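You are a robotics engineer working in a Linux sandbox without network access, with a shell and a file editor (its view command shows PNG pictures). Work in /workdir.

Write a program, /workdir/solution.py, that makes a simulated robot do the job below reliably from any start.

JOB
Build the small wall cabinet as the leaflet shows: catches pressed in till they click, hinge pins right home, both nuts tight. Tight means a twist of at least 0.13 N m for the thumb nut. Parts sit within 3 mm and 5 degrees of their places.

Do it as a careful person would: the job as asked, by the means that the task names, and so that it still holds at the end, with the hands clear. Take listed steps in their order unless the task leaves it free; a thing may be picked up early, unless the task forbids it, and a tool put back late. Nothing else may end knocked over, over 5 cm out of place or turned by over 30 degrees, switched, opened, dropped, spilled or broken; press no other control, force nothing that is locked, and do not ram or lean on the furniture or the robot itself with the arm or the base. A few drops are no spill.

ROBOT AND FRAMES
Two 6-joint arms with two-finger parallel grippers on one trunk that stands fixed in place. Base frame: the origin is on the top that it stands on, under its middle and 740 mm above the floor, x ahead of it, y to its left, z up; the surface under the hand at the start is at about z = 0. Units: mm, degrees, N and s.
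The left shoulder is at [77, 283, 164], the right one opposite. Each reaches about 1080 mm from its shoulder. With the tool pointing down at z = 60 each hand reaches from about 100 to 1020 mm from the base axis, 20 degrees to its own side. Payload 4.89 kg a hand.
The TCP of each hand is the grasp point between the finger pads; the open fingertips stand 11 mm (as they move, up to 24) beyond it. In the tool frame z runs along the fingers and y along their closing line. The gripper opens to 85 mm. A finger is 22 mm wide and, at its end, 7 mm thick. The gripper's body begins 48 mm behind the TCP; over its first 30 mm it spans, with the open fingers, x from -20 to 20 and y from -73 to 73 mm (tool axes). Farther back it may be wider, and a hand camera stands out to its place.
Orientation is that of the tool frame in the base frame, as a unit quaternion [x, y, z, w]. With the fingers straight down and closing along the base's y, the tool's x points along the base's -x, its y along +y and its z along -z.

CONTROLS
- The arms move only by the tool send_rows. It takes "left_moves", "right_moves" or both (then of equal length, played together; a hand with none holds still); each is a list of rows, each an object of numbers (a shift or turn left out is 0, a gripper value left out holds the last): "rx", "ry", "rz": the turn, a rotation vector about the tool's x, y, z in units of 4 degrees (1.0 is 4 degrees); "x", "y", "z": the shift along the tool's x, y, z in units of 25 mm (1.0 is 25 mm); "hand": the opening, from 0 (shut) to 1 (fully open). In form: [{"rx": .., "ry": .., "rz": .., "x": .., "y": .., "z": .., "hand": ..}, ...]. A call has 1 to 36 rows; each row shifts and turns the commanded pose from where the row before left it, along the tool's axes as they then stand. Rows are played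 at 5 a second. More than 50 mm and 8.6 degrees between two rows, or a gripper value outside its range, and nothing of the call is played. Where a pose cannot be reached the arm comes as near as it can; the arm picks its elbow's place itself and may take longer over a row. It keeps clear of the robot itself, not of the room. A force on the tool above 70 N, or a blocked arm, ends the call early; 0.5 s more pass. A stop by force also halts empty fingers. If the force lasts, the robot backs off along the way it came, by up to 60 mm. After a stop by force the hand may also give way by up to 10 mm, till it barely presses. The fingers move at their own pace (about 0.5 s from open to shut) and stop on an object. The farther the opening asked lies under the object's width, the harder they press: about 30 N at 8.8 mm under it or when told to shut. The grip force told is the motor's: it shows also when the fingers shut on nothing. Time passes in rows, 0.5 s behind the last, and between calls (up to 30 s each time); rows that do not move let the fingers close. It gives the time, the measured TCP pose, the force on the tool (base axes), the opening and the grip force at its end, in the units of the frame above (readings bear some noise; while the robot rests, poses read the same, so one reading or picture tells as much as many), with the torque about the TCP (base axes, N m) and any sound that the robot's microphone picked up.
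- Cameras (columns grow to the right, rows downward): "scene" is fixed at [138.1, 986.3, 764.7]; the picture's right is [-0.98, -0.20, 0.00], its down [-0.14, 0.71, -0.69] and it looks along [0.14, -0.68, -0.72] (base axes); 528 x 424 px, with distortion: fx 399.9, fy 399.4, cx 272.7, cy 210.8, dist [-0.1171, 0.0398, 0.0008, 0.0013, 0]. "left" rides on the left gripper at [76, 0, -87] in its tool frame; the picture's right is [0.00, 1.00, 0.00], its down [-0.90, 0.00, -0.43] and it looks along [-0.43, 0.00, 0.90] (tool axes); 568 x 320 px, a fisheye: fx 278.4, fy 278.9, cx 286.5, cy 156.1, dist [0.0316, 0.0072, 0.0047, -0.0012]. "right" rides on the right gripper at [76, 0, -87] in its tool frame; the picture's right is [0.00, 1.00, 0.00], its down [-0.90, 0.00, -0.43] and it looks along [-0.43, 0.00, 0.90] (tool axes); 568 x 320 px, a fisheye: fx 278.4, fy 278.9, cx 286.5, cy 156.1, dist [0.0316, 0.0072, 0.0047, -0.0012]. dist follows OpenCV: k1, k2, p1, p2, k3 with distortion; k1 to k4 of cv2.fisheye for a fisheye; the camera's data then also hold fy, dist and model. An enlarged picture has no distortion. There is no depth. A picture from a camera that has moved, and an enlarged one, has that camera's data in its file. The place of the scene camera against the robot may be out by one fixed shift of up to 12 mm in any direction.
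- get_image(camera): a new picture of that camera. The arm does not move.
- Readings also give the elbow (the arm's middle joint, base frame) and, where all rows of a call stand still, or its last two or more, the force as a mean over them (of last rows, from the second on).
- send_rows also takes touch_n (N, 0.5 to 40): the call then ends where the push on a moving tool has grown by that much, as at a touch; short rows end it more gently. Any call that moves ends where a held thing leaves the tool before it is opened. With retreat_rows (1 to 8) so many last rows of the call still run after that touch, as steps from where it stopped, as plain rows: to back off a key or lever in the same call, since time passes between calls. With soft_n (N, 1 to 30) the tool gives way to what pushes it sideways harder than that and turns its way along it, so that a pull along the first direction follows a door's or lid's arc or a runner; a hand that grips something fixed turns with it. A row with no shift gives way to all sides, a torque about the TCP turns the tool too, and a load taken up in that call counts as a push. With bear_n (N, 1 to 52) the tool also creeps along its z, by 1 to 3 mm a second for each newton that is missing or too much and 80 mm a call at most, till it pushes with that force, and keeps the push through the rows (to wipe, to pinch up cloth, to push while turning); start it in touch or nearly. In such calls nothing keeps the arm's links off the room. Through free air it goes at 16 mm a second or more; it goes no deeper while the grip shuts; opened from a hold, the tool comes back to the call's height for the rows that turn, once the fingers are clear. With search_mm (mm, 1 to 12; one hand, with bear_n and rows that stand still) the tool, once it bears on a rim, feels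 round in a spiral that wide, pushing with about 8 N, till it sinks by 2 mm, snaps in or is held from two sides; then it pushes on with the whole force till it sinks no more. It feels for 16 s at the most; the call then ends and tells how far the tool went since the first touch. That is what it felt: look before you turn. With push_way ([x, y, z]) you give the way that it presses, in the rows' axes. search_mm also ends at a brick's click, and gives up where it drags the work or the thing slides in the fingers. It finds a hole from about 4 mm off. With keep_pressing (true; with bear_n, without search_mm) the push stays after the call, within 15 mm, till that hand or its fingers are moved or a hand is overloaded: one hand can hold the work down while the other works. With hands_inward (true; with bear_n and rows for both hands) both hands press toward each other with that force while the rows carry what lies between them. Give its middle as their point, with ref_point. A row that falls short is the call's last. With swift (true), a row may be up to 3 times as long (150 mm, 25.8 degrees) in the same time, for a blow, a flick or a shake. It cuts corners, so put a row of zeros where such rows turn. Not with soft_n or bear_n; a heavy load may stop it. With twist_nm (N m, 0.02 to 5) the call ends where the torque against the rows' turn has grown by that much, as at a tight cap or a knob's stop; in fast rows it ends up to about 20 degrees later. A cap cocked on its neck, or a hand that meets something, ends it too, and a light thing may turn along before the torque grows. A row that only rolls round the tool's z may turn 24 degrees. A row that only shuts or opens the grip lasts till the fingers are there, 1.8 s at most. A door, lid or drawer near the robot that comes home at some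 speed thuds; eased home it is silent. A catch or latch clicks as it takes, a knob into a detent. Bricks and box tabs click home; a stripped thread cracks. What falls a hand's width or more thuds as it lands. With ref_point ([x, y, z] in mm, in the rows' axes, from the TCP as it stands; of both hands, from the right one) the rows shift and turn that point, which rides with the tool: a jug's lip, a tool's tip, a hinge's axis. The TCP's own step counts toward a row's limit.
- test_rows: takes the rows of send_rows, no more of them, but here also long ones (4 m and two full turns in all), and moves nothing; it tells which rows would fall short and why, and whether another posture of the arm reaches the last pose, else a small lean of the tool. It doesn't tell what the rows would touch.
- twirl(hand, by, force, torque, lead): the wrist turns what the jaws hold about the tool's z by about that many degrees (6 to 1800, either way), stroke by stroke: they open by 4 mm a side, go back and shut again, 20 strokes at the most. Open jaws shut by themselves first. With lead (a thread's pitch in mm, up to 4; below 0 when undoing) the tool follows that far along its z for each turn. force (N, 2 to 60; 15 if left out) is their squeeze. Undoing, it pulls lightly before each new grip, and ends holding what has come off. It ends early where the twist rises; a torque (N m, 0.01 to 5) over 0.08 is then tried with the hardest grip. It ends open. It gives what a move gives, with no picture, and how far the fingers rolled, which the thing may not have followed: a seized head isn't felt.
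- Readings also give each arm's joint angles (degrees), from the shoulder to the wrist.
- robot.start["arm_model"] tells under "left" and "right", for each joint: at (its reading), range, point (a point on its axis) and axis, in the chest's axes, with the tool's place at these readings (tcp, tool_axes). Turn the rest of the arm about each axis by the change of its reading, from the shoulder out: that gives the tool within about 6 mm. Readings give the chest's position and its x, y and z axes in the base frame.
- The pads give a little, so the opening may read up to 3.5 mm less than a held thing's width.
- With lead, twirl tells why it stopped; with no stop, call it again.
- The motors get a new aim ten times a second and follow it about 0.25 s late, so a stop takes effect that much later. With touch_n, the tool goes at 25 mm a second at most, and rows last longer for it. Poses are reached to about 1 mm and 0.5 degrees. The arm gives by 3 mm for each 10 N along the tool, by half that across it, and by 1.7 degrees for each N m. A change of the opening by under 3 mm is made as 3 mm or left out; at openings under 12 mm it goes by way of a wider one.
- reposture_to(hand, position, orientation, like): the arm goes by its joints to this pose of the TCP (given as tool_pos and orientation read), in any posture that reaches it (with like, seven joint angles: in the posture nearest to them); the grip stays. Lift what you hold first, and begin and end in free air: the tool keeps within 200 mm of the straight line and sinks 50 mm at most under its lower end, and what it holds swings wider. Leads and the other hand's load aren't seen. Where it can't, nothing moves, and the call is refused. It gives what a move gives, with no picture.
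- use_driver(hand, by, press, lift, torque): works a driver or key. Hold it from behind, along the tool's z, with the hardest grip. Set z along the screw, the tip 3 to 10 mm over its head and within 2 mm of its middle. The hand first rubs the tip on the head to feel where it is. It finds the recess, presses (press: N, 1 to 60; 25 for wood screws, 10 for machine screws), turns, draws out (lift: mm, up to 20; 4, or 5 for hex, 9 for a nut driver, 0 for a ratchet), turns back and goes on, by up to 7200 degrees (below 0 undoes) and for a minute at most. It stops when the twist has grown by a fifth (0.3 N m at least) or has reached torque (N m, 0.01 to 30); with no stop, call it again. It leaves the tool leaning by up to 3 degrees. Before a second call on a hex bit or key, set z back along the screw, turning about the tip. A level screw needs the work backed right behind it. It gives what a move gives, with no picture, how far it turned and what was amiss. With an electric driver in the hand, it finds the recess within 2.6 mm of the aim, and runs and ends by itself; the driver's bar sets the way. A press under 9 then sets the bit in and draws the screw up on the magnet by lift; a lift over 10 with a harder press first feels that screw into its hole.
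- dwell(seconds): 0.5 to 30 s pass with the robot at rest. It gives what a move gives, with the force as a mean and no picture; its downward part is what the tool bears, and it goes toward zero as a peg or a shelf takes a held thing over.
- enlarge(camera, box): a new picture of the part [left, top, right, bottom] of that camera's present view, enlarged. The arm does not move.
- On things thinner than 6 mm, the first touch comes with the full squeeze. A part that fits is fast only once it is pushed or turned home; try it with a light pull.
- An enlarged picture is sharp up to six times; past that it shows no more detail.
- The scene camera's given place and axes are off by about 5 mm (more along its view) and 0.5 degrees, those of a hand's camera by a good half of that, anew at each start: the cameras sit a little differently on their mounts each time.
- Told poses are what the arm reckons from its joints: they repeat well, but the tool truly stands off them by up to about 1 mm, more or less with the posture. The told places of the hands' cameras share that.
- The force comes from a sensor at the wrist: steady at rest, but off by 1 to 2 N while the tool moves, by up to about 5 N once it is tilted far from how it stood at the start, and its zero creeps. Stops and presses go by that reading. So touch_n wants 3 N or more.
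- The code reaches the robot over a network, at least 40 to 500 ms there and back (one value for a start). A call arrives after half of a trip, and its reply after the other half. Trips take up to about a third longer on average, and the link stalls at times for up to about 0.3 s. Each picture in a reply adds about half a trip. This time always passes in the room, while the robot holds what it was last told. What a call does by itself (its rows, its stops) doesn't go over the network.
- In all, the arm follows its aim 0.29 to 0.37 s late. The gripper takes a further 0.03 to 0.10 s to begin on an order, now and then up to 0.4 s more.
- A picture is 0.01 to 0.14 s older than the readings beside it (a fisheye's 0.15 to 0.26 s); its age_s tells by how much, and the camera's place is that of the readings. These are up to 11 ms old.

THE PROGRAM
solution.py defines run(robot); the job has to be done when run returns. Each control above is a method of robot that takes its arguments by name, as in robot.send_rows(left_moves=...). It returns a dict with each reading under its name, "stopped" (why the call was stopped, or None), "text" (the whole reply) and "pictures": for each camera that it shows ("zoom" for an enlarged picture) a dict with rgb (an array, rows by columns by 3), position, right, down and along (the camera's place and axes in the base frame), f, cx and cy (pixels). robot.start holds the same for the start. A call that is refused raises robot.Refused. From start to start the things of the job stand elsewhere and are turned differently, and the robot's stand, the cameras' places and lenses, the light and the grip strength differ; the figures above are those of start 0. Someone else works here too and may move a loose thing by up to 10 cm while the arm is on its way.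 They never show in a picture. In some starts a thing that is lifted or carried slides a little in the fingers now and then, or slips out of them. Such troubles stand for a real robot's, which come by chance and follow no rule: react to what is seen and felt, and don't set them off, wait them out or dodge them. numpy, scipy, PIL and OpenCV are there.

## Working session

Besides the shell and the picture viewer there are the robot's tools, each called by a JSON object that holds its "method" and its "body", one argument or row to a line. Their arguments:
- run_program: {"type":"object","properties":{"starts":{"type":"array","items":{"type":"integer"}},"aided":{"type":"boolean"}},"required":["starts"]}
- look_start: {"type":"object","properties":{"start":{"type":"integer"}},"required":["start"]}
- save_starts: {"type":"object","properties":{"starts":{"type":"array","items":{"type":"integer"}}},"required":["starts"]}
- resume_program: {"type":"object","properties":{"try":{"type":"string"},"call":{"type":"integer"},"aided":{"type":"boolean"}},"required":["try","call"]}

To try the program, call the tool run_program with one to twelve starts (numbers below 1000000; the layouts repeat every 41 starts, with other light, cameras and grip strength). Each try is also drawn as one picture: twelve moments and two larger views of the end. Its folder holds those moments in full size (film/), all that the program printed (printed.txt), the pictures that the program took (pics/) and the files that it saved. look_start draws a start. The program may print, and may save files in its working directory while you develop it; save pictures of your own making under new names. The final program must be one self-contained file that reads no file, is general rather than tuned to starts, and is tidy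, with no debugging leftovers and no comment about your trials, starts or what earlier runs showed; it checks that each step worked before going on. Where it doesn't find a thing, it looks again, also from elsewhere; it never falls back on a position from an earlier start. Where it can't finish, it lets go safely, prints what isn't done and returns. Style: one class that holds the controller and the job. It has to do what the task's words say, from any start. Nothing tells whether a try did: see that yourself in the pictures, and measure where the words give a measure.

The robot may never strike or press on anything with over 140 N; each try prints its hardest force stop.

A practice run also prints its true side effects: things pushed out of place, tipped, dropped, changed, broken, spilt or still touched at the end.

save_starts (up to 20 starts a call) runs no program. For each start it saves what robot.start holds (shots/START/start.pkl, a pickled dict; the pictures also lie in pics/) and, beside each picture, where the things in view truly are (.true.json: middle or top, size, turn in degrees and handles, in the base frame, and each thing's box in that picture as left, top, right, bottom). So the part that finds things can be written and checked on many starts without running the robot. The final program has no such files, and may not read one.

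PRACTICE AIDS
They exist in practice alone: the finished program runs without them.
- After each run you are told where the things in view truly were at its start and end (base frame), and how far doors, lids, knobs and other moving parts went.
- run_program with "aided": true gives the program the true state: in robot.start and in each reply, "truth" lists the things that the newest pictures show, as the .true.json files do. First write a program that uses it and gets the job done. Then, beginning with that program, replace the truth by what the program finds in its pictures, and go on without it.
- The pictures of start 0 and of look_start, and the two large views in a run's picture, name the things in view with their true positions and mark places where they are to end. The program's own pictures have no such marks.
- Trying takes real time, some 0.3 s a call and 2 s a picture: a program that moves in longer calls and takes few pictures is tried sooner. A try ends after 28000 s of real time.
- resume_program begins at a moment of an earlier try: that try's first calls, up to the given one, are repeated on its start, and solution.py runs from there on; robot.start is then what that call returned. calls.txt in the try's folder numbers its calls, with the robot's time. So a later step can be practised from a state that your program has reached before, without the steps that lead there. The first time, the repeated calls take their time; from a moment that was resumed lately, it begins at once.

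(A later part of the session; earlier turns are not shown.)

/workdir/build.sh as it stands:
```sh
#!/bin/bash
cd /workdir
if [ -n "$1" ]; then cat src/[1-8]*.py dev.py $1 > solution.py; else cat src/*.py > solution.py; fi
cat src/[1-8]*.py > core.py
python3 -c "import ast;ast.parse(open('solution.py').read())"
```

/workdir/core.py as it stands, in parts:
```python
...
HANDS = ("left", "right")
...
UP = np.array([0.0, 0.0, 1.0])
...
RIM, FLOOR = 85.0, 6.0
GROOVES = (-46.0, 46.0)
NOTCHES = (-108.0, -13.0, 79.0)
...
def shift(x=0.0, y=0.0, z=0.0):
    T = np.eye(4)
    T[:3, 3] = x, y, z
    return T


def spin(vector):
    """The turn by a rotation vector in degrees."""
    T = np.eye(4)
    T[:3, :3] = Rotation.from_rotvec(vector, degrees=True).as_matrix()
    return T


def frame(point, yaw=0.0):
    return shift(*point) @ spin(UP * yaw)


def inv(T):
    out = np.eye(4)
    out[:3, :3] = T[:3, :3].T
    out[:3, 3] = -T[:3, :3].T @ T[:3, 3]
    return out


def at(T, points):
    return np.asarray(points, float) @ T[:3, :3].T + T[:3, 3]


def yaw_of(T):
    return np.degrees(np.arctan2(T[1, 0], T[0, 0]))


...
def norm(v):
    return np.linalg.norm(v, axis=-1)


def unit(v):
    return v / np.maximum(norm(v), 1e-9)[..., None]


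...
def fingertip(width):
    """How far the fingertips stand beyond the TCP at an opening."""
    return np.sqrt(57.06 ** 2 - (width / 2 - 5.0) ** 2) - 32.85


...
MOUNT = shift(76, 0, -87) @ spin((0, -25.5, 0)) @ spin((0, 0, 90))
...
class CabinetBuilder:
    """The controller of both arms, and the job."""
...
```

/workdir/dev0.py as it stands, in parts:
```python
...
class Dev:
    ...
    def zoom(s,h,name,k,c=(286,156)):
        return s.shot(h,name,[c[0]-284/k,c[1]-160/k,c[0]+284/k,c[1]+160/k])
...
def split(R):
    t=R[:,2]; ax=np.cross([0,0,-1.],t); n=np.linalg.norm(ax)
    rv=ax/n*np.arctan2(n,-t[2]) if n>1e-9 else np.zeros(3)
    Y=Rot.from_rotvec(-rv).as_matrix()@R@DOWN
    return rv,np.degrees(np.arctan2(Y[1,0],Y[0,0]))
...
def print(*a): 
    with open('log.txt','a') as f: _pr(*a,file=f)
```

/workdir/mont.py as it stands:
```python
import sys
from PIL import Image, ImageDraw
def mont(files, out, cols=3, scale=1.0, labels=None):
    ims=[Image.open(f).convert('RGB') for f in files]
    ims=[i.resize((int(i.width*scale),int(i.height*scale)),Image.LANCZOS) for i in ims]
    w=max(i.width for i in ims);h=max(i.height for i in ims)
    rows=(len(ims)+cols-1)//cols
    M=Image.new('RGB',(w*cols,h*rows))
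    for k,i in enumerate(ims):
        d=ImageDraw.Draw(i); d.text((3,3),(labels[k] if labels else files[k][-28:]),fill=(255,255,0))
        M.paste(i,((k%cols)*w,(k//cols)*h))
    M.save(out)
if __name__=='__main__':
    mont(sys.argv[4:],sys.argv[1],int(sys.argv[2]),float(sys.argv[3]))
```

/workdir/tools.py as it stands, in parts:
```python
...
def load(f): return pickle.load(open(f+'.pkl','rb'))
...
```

{"method": "run_program", "body": {
  "starts": [2,5,9,11,12,13,17,20],
  "aided": true
}}

```text
start 2: the program ran to its end; ended at 68 s after 44 calls; force stops 0; side effects: none; picture: runs/012_start2/film.png
truly, at the start (base frame, mm): small cabinet middle [411.0, 345.0, 46.0], turned -90.0 degrees; slotted shelf middle [417.0, 78.0, 42.0], turned 9.0 degrees; slotted shelf middle [422.0, 43.0, 42.0], turned 9.0 degrees; long divider middle [412.0, 113.0, 35.0], turned 9.0 degrees; guard rail middle [428.0, 8.0, 22.0], turned -81.0 degrees; guard rail middle [433.0, -26.0, 22.0], turned -81.0 degrees; guard rail middle [438.0, -61.0, 22.0], turned -81.0 degrees; small cabinet door middle [307.0, 731.0, 51.0], turned -174.0 degrees; hinge pin middle [215.0, 533.0, 24.0], turned 15.0 degrees; spacer middle [362.0, 535.0, 10.0], turned 68.0 degrees; hinge pin middle [215.0, 211.0, 24.0], turned 165.0 degrees; spacer middle [324.0, 565.0, 10.0], turned -141.0 degrees; pull bar middle [187.0, 29.0, 4.0], turned 94.0 degrees; magnet catch middle [215.0, 390.0, 12.0], turned -90.0 degrees; thumb nut middle [156.0, 490.0, 9.0], turned 170.0 degrees; magnet catch middle [263.0, 408.0, 7.0], turned -102.0 degrees
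truly, at the end (base frame, mm): small cabinet middle [411.0, 345.0, 46.0], turned -90.0 degrees; slotted shelf middle [417.0, 78.0, 42.0], turned 9.0 degrees; slotted shelf middle [422.0, 43.0, 42.0], turned 9.0 degrees; long divider middle [412.0, 113.0, 35.0], turned 9.0 degrees; guard rail middle [428.0, 8.0, 22.0], turned -81.0 degrees; guard rail middle [433.0, -26.0, 22.0], turned -81.0 degrees; guard rail middle [438.0, -61.0, 22.0], turned -81.0 degrees; small cabinet door middle [307.0, 731.0, 51.0], turned -174.0 degrees; hinge pin middle [215.0, 533.0, 24.0], turned 15.0 degrees; spacer middle [362.0, 535.0, 10.0], turned 68.0 degrees; hinge pin middle [215.0, 211.0, 24.0], turned 165.0 degrees; spacer middle [324.0, 565.0, 10.0], turned -141.0 degrees; pull bar middle [187.0, 29.0, 4.0], turned 94.0 degrees; magnet catch middle [215.0, 390.0, 12.0], turned -90.0 degrees; thumb nut middle [156.0, 490.0, 9.0], turned 170.0 degrees; magnet catch middle [263.0, 408.0, 7.0], turned -102.0 degrees

start 5: the program ran to its end; ended at 105 s after 59 calls; force stops 0; side effects: none; picture: runs/012_start5/film.png
truly, at the start (base frame, mm): small cabinet middle [362.0, 91.0, 46.0], turned 4.0 degrees; slotted shelf middle [315.0, -105.0, 42.0], turned 0.0 degrees; slotted shelf middle [315.0, -140.0, 42.0], turned 0.0 degrees; long divider middle [315.0, -70.0, 35.0], turned 0.0 degrees; guard rail middle [315.0, -175.0, 22.0], turned -90.0 degrees; guard rail middle [315.0, -210.0, 22.0], turned -90.0 degrees; guard rail middle [315.0, -245.0, 22.0], turned -90.0 degrees; small cabinet door middle [415.0, 540.0, 51.0], turned 172.0 degrees; hinge pin middle [165.0, 333.0, 24.0], turned 15.0 degrees; hinge pin middle [165.0, 11.0,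 24.0], turned 165.0 degrees; pull bar middle [273.0, -329.0, 4.0], turned -167.0 degrees; magnet catch middle [60.0, 222.0, 7.0], turned 75.0 degrees; thumb nut middle [316.0, 320.0, 9.0], turned 3.0 degrees; magnet catch middle [118.0, 189.0, 7.0], turned 76.0 degrees; thumb nut middle [116.0, 43.0, 9.0], turned 36.0 degrees; leaflet middle [634.0, 160.0, 133.0], turned -90.0 degrees
truly, at the end (base frame, mm): small cabinet middle [362.0, 91.0, 46.0], turned 4.0 degrees; slotted shelf middle [315.0, -105.0, 42.0], turned 0.0 degrees; slotted shelf middle [315.0, -140.0, 42.0], turned 0.0 degrees; long divider middle [315.0, -70.0, 35.0], turned 0.0 degrees; guard rail middle [315.0, -175.0, 22.0], turned -90.0 degrees; guard rail middle [315.0, -210.0, 22.0], turned -90.0 degrees; guard rail middle [315.0, -245.0, 22.0], turned -90.0 degrees; small cabinet door middle [415.0, 540.0, 51.0], turned 172.0 degrees; hinge pin middle [165.0, 333.0, 24.0], turned 15.0 degrees; hinge pin middle [165.0, 11.0, 24.0], turned 165.0 degrees; pull bar middle [273.0, -329.0, 4.0], turned -167.0 degrees; magnet catch middle [60.0, 222.0, 7.0], turned 75.0 degrees; thumb nut middle [316.0, 320.0, 9.0], turned 3.0 degrees; magnet catch middle [118.0, 189.0, 7.0], turned 76.0 degrees; thumb nut middle [116.0, 43.0, 9.0], turned 36.0 degrees; fittings strip middle [165.0, 172.0, 12.0], turned -90.0 degrees

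start 9: the program ran to its end; ended at 83 s after 59 calls; force stops 0; side effects: none; picture: runs/012_start9/film.png
truly, at the start (base frame, mm): small cabinet middle [409.0, 181.0, 46.0], turned -91.0 degrees; slotted shelf middle [410.0, -74.0, 42.0], turned 5.0 degrees; slotted shelf middle [413.0, -109.0, 42.0], turned 5.0 degrees; long divider middle [407.0, -39.0, 35.0], turned 5.0 degrees; guard rail middle [417.0, -144.0, 22.0], turned -85.0 degrees; guard rail middle [420.0, -179.0, 22.0], turned -85.0 degrees; guard rail middle [423.0, -214.0, 22.0], turned -85.0 degrees; small cabinet door middle [435.0, 562.0, 51.0], turned -170.0 degrees; hinge pin middle [206.0, 365.0, 24.0], turned 15.0 degrees; spacer middle [130.0, 142.0, 10.0], turned -134.0 degrees; hinge pin middle [204.0, 44.0, 24.0], turned 164.0 degrees; spacer middle [256.0, 39.0, 10.0], turned 155.0 degrees; pull bar middle [314.0, -342.0, 4.0], turned 19.0 degrees; magnet catch middle [205.0, 222.0, 12.0], turned -90.0 degrees; thumb nut middle [131.0, 247.0, 9.0], turned -122.0 degrees; magnet catch middle [103.0, 70.0, 7.0], turned -138.0 degrees
truly, at the end (base frame, mm): small cabinet middle [422.0, 257.0, 46.0], turned -92.0 degrees; slotted shelf middle [410.0, -74.0, 42.0], turned 5.0 degrees; slotted shelf middle [413.0, -109.0, 42.0], turned 5.0 degrees; long divider middle [407.0, -39.0, 35.0], turned 5.0 degrees; guard rail middle [417.0, -144.0, 22.0], turned -85.0 degrees; guard rail middle [420.0, -179.0, 22.0], turned -85.0 degrees; guard rail middle [423.0, -214.0, 22.0], turned -85.0 degrees; small cabinet door middle [435.0, 562.0, 51.0], turned -170.0 degrees; hinge pin middle [206.0, 365.0, 24.0], turned 15.0 degrees; hinge pin middle [204.0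, 44.0, 24.0], turned 164.0 degrees; pull bar middle [314.0, -342.0, 4.0], turned 19.0 degrees; thumb nut middle [131.0, 247.0, 9.0], turned -122.0 degrees; magnet catch middle [103.0, 70.0, 7.0], turned -138.0 degrees; thumb nut middle [87.0, 152.0, 9.0], turned -21.0 degrees; leaflet middle [663.0, 187.0, 133.0], turned -90.0 degrees; fittings strip middle [205.0, 204.0, 12.0], turned -90.0 degrees

start 11: the program ran to its end; ended at 108 s after 59 calls; force stops 0; side effects: none; picture: runs/012_start11/film.png
truly, at the start (base frame, mm): small cabinet middle [414.0, 231.0, 46.0], turned -91.0 degrees; slotted shelf middle [420.0, -18.0, 42.0], turned 5.0 degrees; slotted shelf middle [423.0, -53.0, 42.0], turned 5.0 degrees; long divider middle [416.0, 17.0, 35.0], turned 5.0 degrees; guard rail middle [426.0, -88.0, 22.0], turned -85.0 degrees; guard rail middle [429.0, -123.0, 22.0], turned -85.0 degrees; guard rail middle [432.0, -158.0, 22.0], turned -85.0 degrees; small cabinet door middle [416.0, 650.0, 51.0], turned 167.0 degrees; hinge pin middle [216.0, 434.0, 24.0], turned 17.0 degrees; spacer middle [79.0, 251.0, 10.0], turned 159.0 degrees; hinge pin middle [223.0, 113.0, 24.0], turned 166.0 degrees; spacer middle [94.0, 94.0, 10.0], turned -148.0 degrees; pull bar middle [472.0, -220.0, 9.0], turned 160.0 degrees; magnet catch middle [130.0, 280.0, 7.0], turned -145.0 degrees; thumb nut middle [191.0, 539.0, 9.0], turned 148.0 degrees; magnet catch middle [129.0, 227.0, 7.0], turned -35.0 degrees
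truly, at the end (base frame, mm): small cabinet middle [414.0, 231.0, 46.0], turned -91.0 degrees; slotted shelf middle [420.0, -18.0, 42.0], turned 5.0 degrees; slotted shelf middle [423.0, -53.0, 42.0], turned 5.0 degrees; long divider middle [416.0, 17.0, 35.0], turned 5.0 degrees; guard rail middle [426.0, -88.0, 22.0], turned -85.0 degrees; guard rail middle [429.0, -123.0, 22.0], turned -85.0 degrees; guard rail middle [432.0, -158.0, 22.0], turned -85.0 degrees; small cabinet door middle [416.0, 650.0, 51.0], turned 167.0 degrees; hinge pin middle [216.0, 434.0, 24.0], turned 17.0 degrees; spacer middle [79.0, 251.0, 10.0], turned 159.0 degrees; hinge pin middle [223.0, 113.0, 24.0], turned 166.0 degrees; spacer middle [94.0, 94.0, 10.0], turned -148.0 degrees; pull bar middle [472.0, -220.0, 9.0], turned 160.0 degrees; magnet catch middle [130.0, 280.0, 7.0], turned -145.0 degrees; thumb nut middle [191.0, 539.0, 9.0], turned 148.0 degrees; magnet catch middle [129.0, 227.0, 7.0], turned -35.0 degrees

start 12: the program ran to its end; ended at 97 s after 59 calls; force stops 0; side effects: none; picture: runs/012_start12/film.png
truly, at the start (base frame, mm): small cabinet middle [408.0, 117.0, 46.0], turned -88.0 degrees; slotted shelf middle [345.0, -192.0, 42.0], turned 20.0 degrees; slotted shelf middle [358.0, -225.0, 42.0], turned 20.0 degrees; long divider middle [333.0, -160.0, 35.0], turned 20.0 degrees; guard rail middle [370.0, -258.0, 22.0], turned -70.0 degrees; guard rail middle [382.0, -291.0, 22.0], turned -70.0 degrees; guard rail middle [394.0, -324.0, 22.0], turned -70.0 degrees; small cabinet door middle [447.0, 510.0, 51.0], turned -160.0 degrees; hinge pin middle [231.0, 285.0, 24.0], turned 17.0 degrees; spacer middle [358.0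, 303.0, 10.0], turned 82.0 degrees; hinge pin middle [244.0, -36.0, 24.0], turned 167.0 degrees; spacer middle [168.0, 144.0, 10.0], turned 2.0 degrees; pull bar middle [406.0, -356.0, 22.0], turned 20.0 degrees; magnet catch middle [237.0, 143.0, 12.0], turned -88.0 degrees; thumb nut middle [108.0, 239.0, 9.0], turned 78.0 degrees; magnet catch middle [150.0, 202.0, 7.0], turned 47.0 degrees
truly, at the end (base frame, mm): small cabinet middle [408.0, 117.0, 46.0], turned -88.0 degrees; slotted shelf middle [345.0, -192.0, 42.0], turned 20.0 degrees; slotted shelf middle [358.0, -225.0, 42.0], turned 20.0 degrees; long divider middle [333.0, -160.0, 35.0], turned 20.0 degrees; guard rail middle [370.0, -258.0, 22.0], turned -70.0 degrees; guard rail middle [382.0, -291.0, 22.0], turned -70.0 degrees; guard rail middle [394.0, -324.0, 22.0], turned -70.0 degrees; small cabinet door middle [447.0, 510.0, 51.0], turned -160.0 degrees; hinge pin middle [231.0, 285.0, 24.0], turned 17.0 degrees; spacer middle [358.0, 303.0, 10.0], turned 82.0 degrees; hinge pin middle [244.0, -36.0, 24.0], turned 167.0 degrees; spacer middle [168.0, 144.0, 10.0], turned 2.0 degrees; pull bar middle [406.0, -356.0, 22.0], turned 20.0 degrees; magnet catch middle [237.0, 143.0, 12.0], turned -88.0 degrees; thumb nut middle [108.0, 239.0, 9.0], turned 78.0 degrees; magnet catch middle [150.0, 202.0, 7.0], turned 47.0 degrees

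start 13: the program ran to its end; ended at 106 s after 59 calls; force stops 0; side effects: none; picture: runs/012_start13/film.png
truly, at the start (base frame, mm): small cabinet middle [424.0, 134.0, 46.0], turned -78.0 degrees; slotted shelf middle [418.0, -130.0, 42.0], turned 6.0 degrees; slotted shelf middle [422.0, -165.0, 42.0], turned 6.0 degrees; long divider middle [415.0, -95.0, 35.0], turned 6.0 degrees; guard rail middle [426.0, -200.0, 22.0], turned -84.0 degrees; guard rail middle [430.0, -235.0, 22.0], turned -84.0 degrees; guard rail middle [434.0, -269.0, 22.0], turned -84.0 degrees; small cabinet door middle [344.0, 537.0, 51.0], turned -166.0 degrees; hinge pin middle [227.0, 330.0, 24.0], turned 16.0 degrees; spacer middle [176.0, 82.0, 10.0], turned -30.0 degrees; hinge pin middle [228.0, 9.0, 24.0], turned 165.0 degrees; spacer middle [71.0, 123.0, 10.0], turned 151.0 degrees; pull bar middle [356.0, -355.0, 4.0], turned 0.0 degrees; magnet catch middle [107.0, 196.0, 7.0], turned -68.0 degrees; thumb nut middle [172.0, 335.0, 9.0], turned -16.0 degrees; magnet catch middle [169.0, 211.0, 7.0], turned -29.0 degrees
truly, at the end (base frame, mm): small cabinet middle [424.0, 134.0, 46.0], turned -78.0 degrees; slotted shelf middle [418.0, -130.0, 42.0], turned 6.0 degrees; slotted shelf middle [422.0, -165.0, 42.0], turned 6.0 degrees; long divider middle [415.0, -95.0, 35.0], turned 6.0 degrees; guard rail middle [426.0, -200.0, 22.0], turned -84.0 degrees; guard rail middle [430.0, -235.0, 22.0], turned -84.0 degrees; guard rail middle [434.0, -269.0, 22.0], turned -84.0 degrees; small cabinet door middle [344.0, 537.0, 51.0], turned -166.0 degrees; hinge pin middle [227.0, 330.0, 24.0], turned 16.0 degrees; spacer middle [176.0,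 82.0, 10.0], turned -30.0 degrees; hinge pin middle [228.0, 9.0, 24.0], turned 165.0 degrees; spacer middle [71.0, 123.0, 10.0], turned 151.0 degrees; pull bar middle [356.0, -355.0, 4.0], turned 0.0 degrees; magnet catch middle [107.0, 196.0, 7.0], turned -68.0 degrees; thumb nut middle [172.0, 335.0, 9.0], turned -16.0 degrees; magnet catch middle [169.0, 211.0, 7.0], turned -29.0 degrees

start 17: the program ran to its end; ended at 85 s after 59 calls; force stops 0; side effects: none; picture: runs/012_start17/film.png
truly, at the start (base frame, mm): small cabinet middle [437.0, 191.0, 46.0], turned -91.0 degrees; slotted shelf middle [407.0, -57.0, 42.0], turned -6.0 degrees; slotted shelf middle [404.0, -92.0, 42.0], turned -6.0 degrees; long divider middle [411.0, -23.0, 35.0], turned -6.0 degrees; guard rail middle [400.0, -127.0, 22.0], turned -96.0 degrees; guard rail middle [396.0, -162.0, 22.0], turned -96.0 degrees; guard rail middle [392.0, -197.0, 22.0], turned -96.0 degrees; small cabinet door middle [388.0, 534.0, 51.0], turned 173.0 degrees; hinge pin middle [215.0, 333.0, 24.0], turned 15.0 degrees; spacer middle [137.0, 143.0, 10.0], turned -150.0 degrees; hinge pin middle [215.0, 11.0, 24.0], turned 165.0 degrees; spacer middle [219.0, -134.0, 10.0], turned 80.0 degrees; pull bar middle [438.0, -267.0, 4.0], turned -4.0 degrees; magnet catch middle [148.0, 374.0, 7.0], turned -147.0 degrees; thumb nut middle [133.0, 192.0, 9.0], turned -165.0 degrees; magnet catch middle [215.0, 154.0, 12.0], turned -90.0 degrees
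truly, at the end (base frame, mm): small cabinet middle [437.0, 191.0, 46.0], turned -91.0 degrees; slotted shelf middle [407.0, -57.0, 42.0], turned -6.0 degrees; slotted shelf middle [404.0, -92.0, 42.0], turned -6.0 degrees; long divider middle [411.0, -23.0, 35.0], turned -6.0 degrees; guard rail middle [400.0, -127.0, 22.0], turned -96.0 degrees; guard rail middle [396.0, -162.0, 22.0], turned -96.0 degrees; guard rail middle [392.0, -197.0, 22.0], turned -96.0 degrees; small cabinet door middle [388.0, 534.0, 51.0], turned 173.0 degrees; hinge pin middle [215.0, 333.0, 24.0], turned 15.0 degrees; spacer middle [137.0, 143.0, 10.0], turned -150.0 degrees; hinge pin middle [215.0, 11.0, 24.0], turned 165.0 degrees; spacer middle [219.0, -134.0, 10.0], turned 80.0 degrees; pull bar middle [438.0, -267.0, 4.0], turned -4.0 degrees; magnet catch middle [148.0, 374.0, 7.0], turned -147.0 degrees; thumb nut middle [133.0, 192.0, 9.0], turned -165.0 degrees; magnet catch middle [215.0, 154.0, 12.0], turned -90.0 degrees

start 20: the program ran to its end; ended at 85 s after 59 calls; force stops 0; side effects: none; picture: runs/012_start20/film.png
truly, at the start (base frame, mm): small cabinet middle [413.0, 197.0, 46.0], turned -74.0 degrees; slotted shelf middle [444.0, -131.0, 42.0], turned 9.0 degrees; slotted shelf middle [449.0, -165.0, 42.0], turned 9.0 degrees; long divider middle [438.0, -96.0, 35.0], turned 9.0 degrees; guard rail middle [455.0, -200.0, 22.0], turned -81.0 degrees; guard rail middle [460.0, -235.0, 22.0], turned -81.0 degrees; guard rail middle [466.0, -269.0, 22.0], turned -81.0 degrees; small cabinet door middle [321.0, 521.0, 51.0], turned -175.0 degrees; hinge pin middle [215.0, 333.0, 24.0], turned 15.0 degrees; spacer middle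 [175.0, 268.0, 10.0], turned -157.0 degrees; hinge pin middle [215.0, 11.0, 24.0], turned 165.0 degrees; spacer middle [451.0, -42.0, 10.0], turned 171.0 degrees; pull bar middle [471.0, -304.0, 22.0], turned 9.0 degrees; magnet catch middle [215.0, 190.0, 12.0], turned -90.0 degrees; thumb nut middle [128.0, 233.0, 9.0], turned 90.0 degrees; magnet catch middle [131.0, 30.0, 7.0], turned 42.0 degrees
truly, at the end (base frame, mm): small cabinet middle [413.0, 197.0, 46.0], turned -74.0 degrees; slotted shelf middle [444.0, -131.0, 42.0], turned 9.0 degrees; slotted shelf middle [449.0, -165.0, 42.0], turned 9.0 degrees; long divider middle [438.0, -96.0, 35.0], turned 9.0 degrees; guard rail middle [455.0, -200.0, 22.0], turned -81.0 degrees; guard rail middle [460.0, -235.0, 22.0], turned -81.0 degrees; guard rail middle [466.0, -269.0, 22.0], turned -81.0 degrees; small cabinet door middle [321.0, 521.0, 51.0], turned -175.0 degrees; hinge pin middle [215.0, 333.0, 24.0], turned 15.0 degrees; spacer middle [175.0, 268.0, 10.0], turned -157.0 degrees; hinge pin middle [215.0, 11.0, 24.0], turned 165.0 degrees; spacer middle [451.0, -42.0, 10.0], turned 171.0 degrees; pull bar middle [471.0, -304.0, 22.0], turned 9.0 degrees; magnet catch middle [215.0, 190.0, 12.0], turned -90.0 degrees; thumb nut middle [128.0, 233.0, 9.0], turned 90.0 degrees; magnet catch middle [131.0, 30.0, 7.0], turned 42.0 degrees
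```

```bash
cd /workdir && for s in 2 9; do echo == $s; cut -c1-150 runs/012_start$s/log.txt; done; grep -c False runs/012_*/log.txt; python3 mont.py view/a.png 4 0.7 $(ls runs/012_start9/pics/*zoom.png | head -12)
```

```text
== 2
park True
view True #4 10s [519.7, 560.7, 399.7] [0.0, 1.0, 0.001, 0.0] F [-0.1, 0.1, 0.2] T [-0.03, 0.01, 0.0] w 85.2 0.1
view True #7 14s [430.3, 229.7, 401.4] [0.0, 1.0, -0.002, -0.001] F [0.0, 0.6, 0.4] T [-0.07, 0.01, 0.0] w 85.2 0.0
view True #10 18s [329.4, 520.1, 380.4] [0.643, 0.765, 0.0, -0.001] F [0.3, 0.0, 0.2] T [0.01, 0.05, 0.01] w 85.2 0.0
view True #13 21s [260.9, 169.6, 379.8] [0.766, 0.643, 0.002, 0.003] F [0.2, 0.2, 0.2] T [-0.03, 0.04, 0.01] w 85.2 0.1
park True
view True #18 32s [432.9, -150.9, 400.9] [0.004, 1.0, 0.002, -0.002] F [-1.1, 0.2, -0.4] T [-0.04, -0.17, 0.0] w 85.2 0.0
view True #21 35s [300.9, -380.7, 380.7] [-0.502, 0.865, -0.001, 0.001] F [-1.3, 0.4, 0.0] T [-0.05, -0.18, 0.01] w 85.2 0.1
view True #24 39s [240.5, -19.6, 379.6] [0.766, -0.643, 0.001, 0.002] F [-0.1, 0.2, -0.1] T [-0.04, -0.01, 0.01] w 85.2 0.0
cal False #25 39s [240.5, -19.6, 379.6] [0.766, -0.643, 0.001, 0.002] F [-0.1, 0.2, -0.1] T [-0.04, -0.01, 0.01] w 85.2 0.0
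cal False #25 39s [240.5, -19.6, 379.6] [0.766, -0.643, 0.001, 0.002] F [-0.1, 0.2, -0.1] T [-0.04, -0.01, 0.01] w 85.2 0.0
cal False #25 39s [240.5, -19.6, 379.6] [0.766, -0.643, 0.001, 0.002] F [-0.1, 0.2, -0.1] T [-0.04, -0.01, 0.01] w 85.2 0.0
cal False #25 39s [240.5, -19.6, 379.6] [0.766, -0.643, 0.001, 0.002] F [-0.1, 0.2, -0.1] T [-0.04, -0.01, 0.01] w 85.2 0.0
cal False #25 39s [240.5, -19.6, 379.6] [0.766, -0.643, 0.001, 0.002] F [-0.1, 0.2, -0.1] T [-0.04, -0.01, 0.01] w 85.2 0.0
cal True #30 53s [417.8, 345.2, 258.9] [0.001, 1.0, 0.001, 0.002] F [-0.3, 0.3, 0.7] T [-0.04, -0.04, 0.02] w 85.2 0.0
cal True #33 56s [405.0, 329.9, 260.9] [-0.423, 0.906, 0.001, 0.0] F [0.1, 0.5, 0.3] T [-0.04, 0.01, 0.01] w 85.2 0.1
cal True #36 60s [404.5, 359.7, 260.4] [0.421, 0.907, -0.003, 0.0] F [0.3, 0.0, 0.4] T [-0.01, 0.03, 0.02] w 85.2 0.1
cal True #39 64s [393.1, 346.1, 135.7] [0.002, 1.0, 0.002, 0.0] F [0.1, 0.1, 0.4] T [-0.01, 0.0, 0.04] w 85.2 0.1
cal True #42 66s [392.4, 345.4, 135.4] [-0.003, 1.0, 0.002, 0.001] F [0.3, 0.4, 0.5] T [-0.04, 0.05, 0.04] w 20.4 0.0
== 9
park True
view True #4 8s [519.9, 560.0, 400.0] [0.0, 1.0, 0.0, 0.0] F [0.1, -0.1, -0.3] T [0.02, 0.01, 0.0] w 85.2 0.1
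view True #7 11s [430.3, 230.2, 400.5] [0.0, 1.0, 0.0, 0.0] F [0.3, -0.6, -0.9] T [0.09, 0.04, 0.0] w 85.2 0.1
view True #10 15s [330.0, 520.1, 379.3] [0.643, 0.766, -0.001, -0.001] F [-0.5, -0.5, -0.3] T [0.08, -0.07, 0.0] w 85.2 0.0
view True #13 18s [259.4, 170.5, 379.5] [0.766, 0.643, 0.002, 0.002] F [-0.1, -0.2, -0.4] T [0.03, 0.0, 0.01] w 85.2 0.0
park True
view True #18 29s [431.1, -150.9, 400.2] [0.003, 1.0, -0.001, 0.003] F [-0.6, -0.8, 0.1] T [0.13, -0.09, 0.0] w 85.2 0.0
view True #21 32s [301.3, -380.1, 378.7] [-0.501, 0.865, 0.0, 0.0] F [-0.2, -0.2, 1.1] T [0.02, -0.03, 0.01] w 85.2 0.1
view True #24 36s [239.8, -20.3, 381.1] [0.765, -0.643, 0.001, 0.0] F [0.9, -0.7, 1.2] T [0.11, 0.13, 0.0] w 85.2 0.1
cal True #27 41s [414.8, 181.8, 259.9] [0.007, 1.0, -0.001, -0.001] F [0.1, -0.6, 1.8] T [0.09, 0.02, 0.0] w 85.2 0.1
cal True #30 44s [403.3, 166.0, 259.4] [-0.414, 0.91, 0.001, 0.0] F [-0.6, 0.0, 1.0] T [0.0, -0.09, -0.01] w 85.2 0.1
cal True #33 49s [403.3, 196.1, 260.5] [0.429, 0.903, 0.0, -0.001] F [0.0, -0.7, 0.8] T [0.11, -0.01, 0.0] w 85.2 0.0
cal True #36 52s [390.6, 181.7, 134.9] [0.011, 1.0, 0.001, 0.002] F [-0.3, -0.1, 1.4] T [0.02, -0.04, -0.01] w 85.2 0.0
cal True #39 54s [390.8, 181.8, 134.9] [0.008, 1.0, 0.0, -0.001] F [0.0, -0.2, 1.0] T [0.03, 0.0, 0.01] w 19.6 0.0
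cal True #45 69s [416.1, 180.7, 260.1] [0.008, 1.0, 0.0, 0.001] F [-0.3, -0.3, -0.1] T [0.05, -0.05, 0.0] w 85.2 0.1
cal True #48 72s [402.9, 167.0, 259.7] [-0.414, 0.91, 0.002, 0.001] F [0.6, 0.1, -0.7] T [-0.01, 0.08, -0.01] w 85.2 0.0
cal True #51 76s [403.1, 195.6, 260.3] [0.43, 0.903, -0.003, 0.002] F [0.0, -0.5, -0.4] T [0.06, -0.01, -0.01] w 85.2 0.1
cal True #54 80s [390.3, 182.0, 134.8] [0.01, 1.0, 0.001, 0.0] F [-0.1, 0.1, -1.3] T [-0.01, -0.01, 0.0] w 85.2 0.0
cal True #57 82s [391.0, 181.3, 134.9] [0.01, 1.0, 0.001, 0.0] F [-0.2, 0.4, -1.0] T [-0.06, -0.02, 0.0] w 20.4 0.1
runs/012_start11/log.txt:0
runs/012_start12/log.txt:0
runs/012_start13/log.txt:0
runs/012_start17/log.txt:0
runs/012_start2/log.txt:5
runs/012_start20/log.txt:0
runs/012_start5/log.txt:0
runs/012_start9/log.txt:0
```

View /workdir/view/a.png

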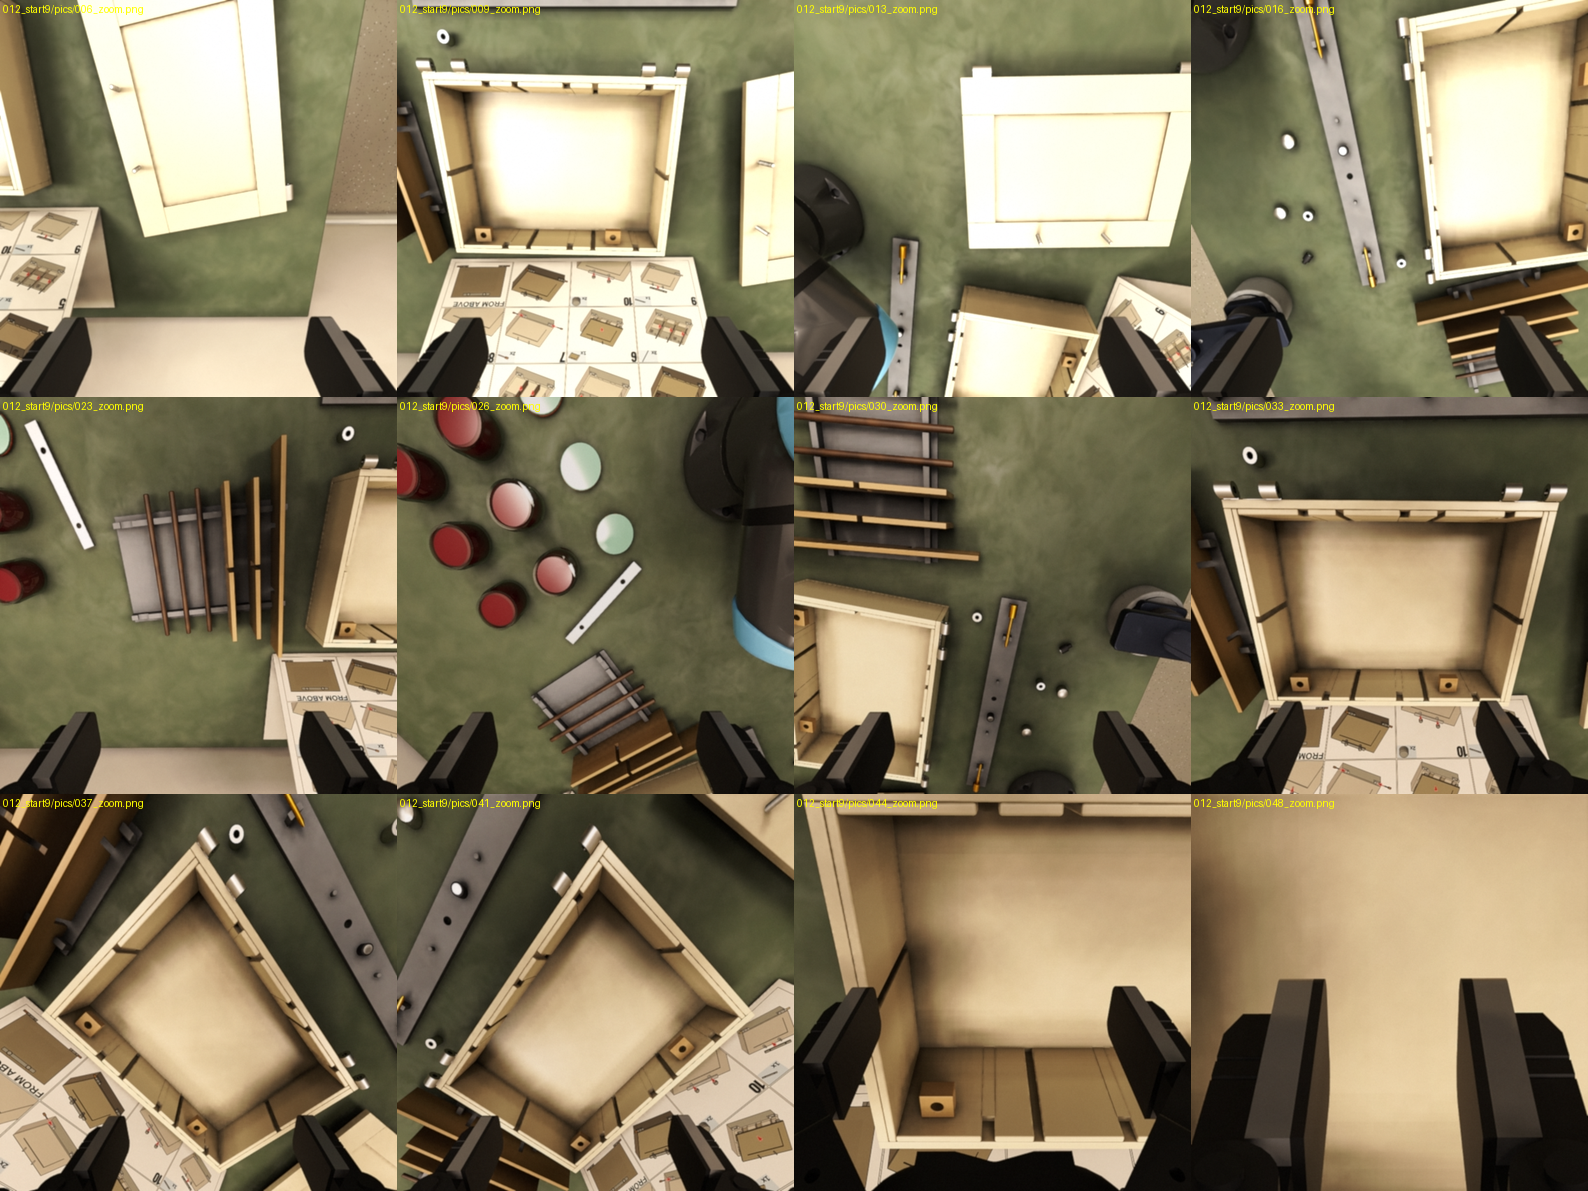

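```bash
cd /workdir && cat > src/15_shapes.py <<'EOF'


# An outline is an array of edge points: place, direction of the edge, direction to its brighter side.

def line(a, b, bright, step=3.0):
    a, b = np.asarray(a, float), np.asarray(b, float)
    count = max(1, int(norm(b - a) / step))
    points = a + (b - a) * ((np.arange(count) + 0.5) / count)[:, None]
    return np.c_[points, np.tile(np.r_[unit(b - a), bright], (count, 1))]


def circle(centre, radius, bright, count=24):
    """A level circle that is brighter outside (1) or inside (-1)."""
    angles = np.linspace(0, 2 * np.pi, count, endpoint=False)
    out = np.c_[np.cos(angles), np.sin(angles), np.zeros(count)]
    return np.c_[np.asarray(centre, float) + radius * out, np.cross(UP, out), bright * out]


def oblong(x, y, z, step=3.0):
    """A bright level face with its corners at plus and minus x and y."""
    return np.vstack([line((-x + 1, s * y, z), (x - 1, s * y, z), (0, -s, 0), step) for s in (1, -1)]
                     + [line((s * x, -y + 1, z), (s * x, y - 1, z), (-s, 0, 0), min(step, y / 3)) for s in (1, -1)])


def flanks(eye, radius, low, high, bright, step=1.5):
    """The two sides of a cylinder round the z axis, as seen from the eye."""
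    towards = np.r_[eye[:2], 0] / max(norm(eye[:2]), radius * 1.01)
    cosine = radius / max(norm(eye[:2]), radius * 1.01)
    outs = [cosine * towards + s * np.sqrt(1 - cosine ** 2) * np.cross(UP, towards) for s in (1, -1)]
    return np.vstack([line(radius * out + low * UP, radius * out + high * UP, bright * out, step) for out in outs])


def end_arc(eye, radius, z, facing, bright, count=24):
    """The part of a cylinder's end (facing up: 1, down: -1) that borders on the background."""
    edges = circle((0, 0, z), radius, 1, count)
    side_seen = ((eye - edges[:, :3]) * edges[:, 6:]).sum(1) > 0
    edges[:, 6:] = bright * (edges[:, 6:] + facing * UP)
    return edges[side_seen != ((eye[2] - z) * facing > 0)]


def moved(T, edges):
    return np.c_[at(T, edges[:, :3]), edges[:, 3:6] @ T[:3, :3].T, edges[:, 6:] @ T[:3, :3].T]


def cabinet_outline(eye=None):
    edges = []
    for s in (1, -1):
        edges += [line((s * 150, -107, RIM), (s * 150, 107, RIM), (-s, 0, 0)),
                  line((-90, s * 110, RIM), (90, s * 110, RIM), (0, -s, 0)),
                  line((s * 138, -94, RIM), (s * 138, -6, RIM), (s, 0, 0)),
                  line((s * 138, 94, RIM), (s * 138, 6, RIM), (s, 0, 0))]
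        for a, b in ((-135, -115), (-101, -52), (-40, -20), (-6, 40), (52, 72), (86, 135)):
            edges.append(line((a, s * 98, RIM), (b, s * 98, RIM), (0, s, 0)))
        for k in (1, -1):
            for x in [x + k * 3.4 for x in GROOVES] + [x + k * 4.4 for x in NOTCHES]:
                edges.append(line((x, s * 99.5, RIM), (x, s * 101.5, RIM), (k, 0, 0), 1))
            edges.append(line((s * 139.5, k * 3.4, RIM), (s * 141.5, k * 3.4, RIM), (0, k, 0), 1))
    return np.vstack(edges)


def finger_outline(width):
    """The fingertips in the tool frame, as the hand's camera sees them against a bright ground."""
    tip, half, edges = fingertip(width) - 0.0, width / 2, []
    for s in (1, -1):
        edges += [line((11, s * (half + 1), tip), (11, s * (half + 5.5), tip), (0, 0, 1), 0.4),
                  line((11, s * (half + 6.7), tip - 1.5), (11, s * (half + 6.7), tip - 10), (0, s, 0), 0.7),
                  line((9, s * half, tip), (-9, s * half, tip), (0, -s, 0), 1.0)]
    return np.vstack(edges)


def lightness(rgb):
    return rgb.mean(2)
EOF
cat > src/35_fit.py <<'EOF'

    def camera(self, picture):
        return picture["tool"] @ self.mount[picture["hand"]]

    @staticmethod
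    def project(picture, points):
        """Pixels of points given in the camera's frame."""
        return picture["centre"] + picture["f"] * points[..., :2] / np.maximum(points[..., 2:], 1.0)

    def in_sight(self, picture, points):
        """Which of the points (camera frame) lie in the picture and not behind the hand's own fingers."""
        pixels = self.project(picture, points)
        free = (points[:, 2] > 10) & (pixels > 4).all(1) & (pixels < np.array(picture["rgb"].shape[1::-1]) - 5).all(1)
        mount, half = self.mount[picture["hand"]], picture["width"] / 2
        eye, tip = mount[:3, 3], fingertip(picture["width"])
        rays = at(mount, points) - eye
        rays[np.abs(rays) < 1e-6] = 1e-6
        for low, high in (((-11.5, half - 0.7, tip - 45), (11.5, half + 7.5, tip + 0.7)),
                          ((-12, half + 2, -70), (12, half + 19, tip - 17)),
                          ((-19, half - 3, -90), (19, half + 32, tip - 40)), ((-38, 0, -140), (38, 45, -48))):
            for s in (1, -1):
                a, b = ((np.array(corner) * (1, s, 1) - eye) / rays for corner in (low, high))
                enter, leave = np.minimum(a, b).max(1), np.maximum(a, b).min(1)
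                free &= (enter > leave) | (enter > 1) | (leave < 0)
        return free

    def match(self, picture, shade, edges, reach):
        """For edges in the camera's frame: the nearest like edges in the picture, their normals and contrasts."""
        pixels = self.project(picture, edges[:, :3])
        along = unit(self.project(picture, edges[:, :3] + 0.1 * edges[:, 3:6]) - pixels)
        normals = along[:, ::-1] * (-1, 1)
        side = ((self.project(picture, edges[:, :3] + 0.1 * edges[:, 6:]) - pixels) * normals).sum(1)
        normals[side < 0] *= -1
        steps = np.arange(-np.ceil(reach) - 3, np.ceil(reach) + 3.1, 0.5)
        profile = 0
        for offset in (-1.5, 0, 1.5):
            grid = ((pixels + offset * along)[:, None] + normals[:, None] * steps[:, None]).astype(np.float32)
            profile += cv2.remap(shade, grid[..., 0], grid[..., 1], cv2.INTER_LINEAR, None, cv2.BORDER_REPLICATE) / 3
        slope = 2 * gaussian_filter1d(profile, 1.6, axis=1, order=1)
        slope = np.where(side[:, None] == 0, np.abs(slope), slope)
        peaks = np.zeros(slope.shape, bool)
        peaks[:, 5:-5] = (slope[:, 5:-5] >= slope[:, 4:-6]) & (slope[:, 5:-5] > slope[:, 6:-4])
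        merit = np.where(peaks, np.sqrt(np.maximum(slope, 0)) * np.exp(-0.5 * (steps / reach) ** 2), 0)
        best, rows = merit.argmax(1).clip(1, len(steps) - 2), np.arange(len(edges))
        a, b, c = (slope[rows, best + k] for k in (-1, 0, 1))
        offsets = steps[best] + (0.25 * (a - c) / np.minimum(a - 2 * b + c, -1e-6)).clip(-0.5, 0.5)
        return pixels + normals * offsets[:, None], normals, np.where(merit[rows, best] > 0, b, 0)

    def fit(self, views, pose, spread, reaches=(4.0, 2.0, 1.0, 0.5), hidden=True):
        """Moves a pose till its outlines lie on the edges of the pictures.

        A view is (picture, shade, outline). `spread` tells how far the pose may be off along and round its
        own axes, `reaches` how far (mm) each round looks. Gives the pose and the share of edges found.
        """
        spread, values, share = np.asarray(spread, float), np.zeros(6), 0.0
        shades = [np.ascontiguousarray(shade(picture["rgb"]), np.float32) for picture, shade, _ in views]

        def placed(v):
            return pose @ shift(*v[:3] * spread[:3]) @ spin(v[3:] * spread[3:])

        for reach in reaches:
            pairs = []
            for (picture, _, outline), shade in zip(views, shades):
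                to_camera = inv(self.camera(picture))
                T = to_camera @ placed(values)
                edges = outline(inv(T)[:3, 3])
                if hidden:
                    edges = edges[self.in_sight(picture, at(T, edges[:, :3]))]
                if len(edges) >= 4:
                    pixels = max(reach * picture["f"] / np.median(at(T, edges[:, :3])[:, 2]), 1.5)
                    found = self.match(picture, shade, moved(T, edges), pixels)
                    pairs.append((picture, to_camera, edges[:, :3], *found, np.full(len(edges), pixels)))
            if not pairs:
                return pose, 0.0
            contrast, width = (np.concatenate([pair[i] for pair in pairs]) for i in (5, 6))
            trust = np.minimum(contrast / (0.5 * np.percentile(contrast, 70) + 1e-6), 1) * (contrast > 1.0)

            def misses(v):
                return np.concatenate([((self.project(picture, at(to_camera @ placed(v), points)) - aims) * normals)
                                       .sum(1) for picture, to_camera, points, aims, normals, _, _ in pairs])

            for softness in (1.0, 0.5, 0.3, 0.3):
                miss = misses(values)
                slopes = np.array([(misses(values + 1e-3 * e) - miss) / 1e-3 for e in np.eye(6)])
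                weight = trust / (1 + (miss / (softness * width)) ** 2) ** 2 / np.maximum(width / 3, 1) ** 2
                values -= np.linalg.solve(slopes * weight @ slopes.T + np.eye(6), slopes @ (weight * miss) + values)
            share = np.mean((np.abs(misses(values)) < np.maximum(0.6 * width, 1.0)) & (contrast > 1.5))
        return placed(values), share
EOF
cat > off.py <<'EOF'
import glob, pickle, os, sys, json
import numpy as np, cv2
from PIL import Image, ImageDraw
from core import *
np.set_printoptions(precision=2, suppress=True, linewidth=170)
class R: start=pickle.load(open('/workdir/shots/9/start.pkl','rb'))
def builder(): return CabinetBuilder(R)
def shots(run):
    fs=sorted(glob.glob(run+'/p[0-9]*.pkl'),key=lambda f:int(os.path.basename(f)[1:-4])); ims=sorted(glob.glob(run+'/pics/*zoom.png'),key=lambda f:int(os.path.basename(f).split('_')[0]))
    out=[]
    for f,i in zip(fs,ims[len(ims)-len(fs):]):
        p=pickle.load(open(f,'rb')); p['rgb']=np.array(Image.open(i).convert('RGB'),np.float32); p['file']=i; out.append(p)
    return out
def draw(s,p,items,scale=1,crop=None):
    im=Image.fromarray(p['rgb'].astype('u1')).resize((568*scale,568*scale),Image.BICUBIC); d=ImageDraw.Draw(im); allp=[]
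    for T,outline,*col in items:
        Tc=inv(s.camera(p))@T; e=outline(inv(Tc)[:3,3]); P=at(Tc,e[:,:3]); ok=s.in_sight(p,P)
        for (u,v),o in zip((s.project(p,P)+.5)*scale-.5,ok):
            d.ellipse([u-.6,v-.6,u+.6,v+.6],fill=(col[0] if col else (255,0,0)) if o else (0,120,255)); allp.append((u,v))
    if crop:
        a=np.array(allp); c=(a.min(0)+a.max(0))/2; im=im.crop((c[0]-crop,c[1]-crop,c[0]+crop,c[1]+crop))
    return im
def sheet(ims,out='view/a.png',cols=4,size=400,labels=None):
    rows=(len(ims)+cols-1)//cols; M=Image.new('RGB',(cols*size,rows*size))
    for k,i in enumerate(ims):
        if isinstance(i,np.ndarray): i=Image.fromarray(i.clip(0,255).astype('u1'))
        i=i.resize((size,size*i.height//i.width),Image.LANCZOS)
        if labels: ImageDraw.Draw(i).text((3,3),str(labels[k]),fill=(255,255,0))
        M.paste(i,(k%cols*size,k//cols*size))
    M.save(out)
def truth_cab(p):
    c=[t for t in p['truth'] if t['name']=='small cabinet'][0]
    return frame((*c['centre'][:2],0),c['yaw'])@shift(0,6.75,0)
EOF
./build.sh exp.py; cat > t.py <<'EOF'
from off import *
from scipy.optimize import least_squares
s=builder(); res=[]
for run in sorted(glob.glob('runs/012_*')):
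    P=shots(run)
    for h in HANDS:
        c=[p for p in P if p['hand']==h and p['tag'].startswith('cal')]
        if not c: continue
        s.mount[h]=MOUNT
        fits=[s.fit([(p,lightness,cabinet_outline)],truth_cab(p),(5,5,5,1,1,2),(6,4,2,1,.5,.5)) for p in c[:3]]
        obs=[inv(s.camera(p))@f[0] for p,f in zip(c,fits)]
        def r(x):
            M=shift(*x[:3])@MOUNT@spin(x[3:6]); C=frame((x[6],x[7],0),x[8]); o=[]
            for p,O in zip(c,obs):
                E=inv(C@shift(z=85))@p['tool']@M@O@shift(z=85); o+=[E[:3,3],Rotation.from_matrix(E[:3,:3]).as_rotvec(degrees=True)*4]
            return np.r_[np.concatenate(o),x[3:6]*.3]
        C=fits[0][0]; q=least_squares(r,np.r_[np.zeros(6),C[:2,3],yaw_of(C)])
        print(run[-7:],h[0],np.array([f[1] for f in fits]),q.x[:6],'res',np.abs(q.fun).max().round(2),end=' ')
        s.mount[h]=M=shift(*q.x[:3])@MOUNT@spin(q.x[3:6])
        for p in c[3:]:
            F,sh=s.fit([(p,lightness,lambda e:finger_outline(p['width']))],p['tool'],(3,3,3,0,0,1),(4,2,1,.5,.3),hidden=False)
            E=inv(p['tool'])@F; print('|',E[:3,3],round(yaw_of(E),2),round(sh,2),end='')
        print(); res.append((run,h,M))
pickle.dump(res,open('mounts.pkl','wb'))
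sheet([draw(s,p,[(p['tool'],lambda e:finger_outline(p['width']))],2) for p in c[3:]],cols=2,size=800)
EOF
python3 t.py
```

```text
start11 l [1. 1. 1.] [ 0.09 -1.66 -0.79 -0.1  -0.04  0.06] res 0.7 | [-2.38  0.11 -0.28] -0.11 0.66| [-1.14  0.18 -2.7 ] -0.17 0.59
start11 r [0.99 1.   0.99] [ 0.66 -2.56  0.82 -0.07 -0.06  0.04] res 0.38 | [-2.64 -0.14  0.69] -0.09 0.65| [-0.94 -0.06 -2.47] -0.14 0.77
start12 l [0.99 0.98 0.99] [-0.65 -1.15 -2.82 -0.09  0.29  0.3 ] res 0.13 | [-2.46  0.25  0.5 ] 0.2 0.66| [-0.82  0.36 -2.65] 0.19 0.77
start12 r [0.69 0.44 0.6 ] [ 0.83  2.23  0.03 -0.01 -0.38  3.43] res 6.29 | [ 0.81 -1.05 -1.15] 0.42 0.29| [-4.67 -3.85  2.17] 3.82 0.84
start13 l [1. 1. 1.] [ 0.28  0.96  0.3  -0.21  0.03 -0.05] res 0.23 | [-2.62 -0.08  0.28] 0.04 0.67| [-1.28 -0.06 -2.16] 0.05 0.61
start13 r [1. 1. 1.] [-1.63 -1.75  2.13 -0.01  0.03 -0.08] res 0.18 | [-2.67  0.05  0.78] 0.01 0.66| [-0.86  0.14 -2.55] -0.03 0.77
start17 l [1. 1. 1.] [-0.85  3.47  1.63 -0.15 -0.01  0.23] res 0.28 | [-2.55  0.02  0.24] 0.12 0.65| [-1.   -0.01 -2.53] 0.2 0.77
start17 r [1. 1. 1.] [ 0.36  0.44  1.99  0.06  0.13 -0.37] res 0.29 | [-2.64  0.18  0.73] -0.32 0.63| [-0.86  0.19 -2.42] -0.3 0.6
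_start2 l [1.   0.5  0.99] [ 0.4  -5.25 -1.39 -0.31  0.93 -3.04] res 4.2 | [-3.49  0.71  1.59] -2.06 0.63| [-3.    0.91 -1.57] -3.49 0.76
start20 l [0.65 0.6  1.  ] [-0.86 -1.22  1.4   0.44  0.75  0.01] res 7.01 | [ 0.58 -2.47 -2.35] 0.17 0.63| [ 1.87 -2.43 -4.56] 0.1 0.84
start20 r [1. 1. 1.] [-4.04  0.24  3.66  0.04  0.13  0.07] res 0.27 | [-2.88  0.13  0.75] -0.1 0.63| [-1.38  0.18 -2.06] -0.12 0.59
_start5 l [1.   0.99 1.  ] [-1.33 -1.48 -3.38  0.02  0.06 -0.29] res 0.51 | [-2.48 -0.01  0.04] -0.42 0.57| [-0.72  0.02 -3.12] -0.38 0.79
_start5 r [1.   1.   0.98] [ 1.73  3.25  2.07  0.04 -0.02 -0.11] res 0.23 | [-0.3   0.05  0.88] 0.06 0.68| [-0.44  0.04 -2.73] 0.08 0.78
_start9 l [0.97 0.99 0.99] [-1.01  1.64  2.83 -0.1  -0.31  0.36] res 0.27 | [-2.28  0.15  0.45] 0.12 0.6| [-0.42  0.14 -2.87] 0.12 0.79
_start9 r [0.98 0.99 0.99] [ 2.7   0.03 -4.72 -0.01 -0.01  0.18] res 0.4 | [-2.46  0.15  0.58] -0.06 0.61| [-0.43  0.16 -3.17] -0.05 0.98
```

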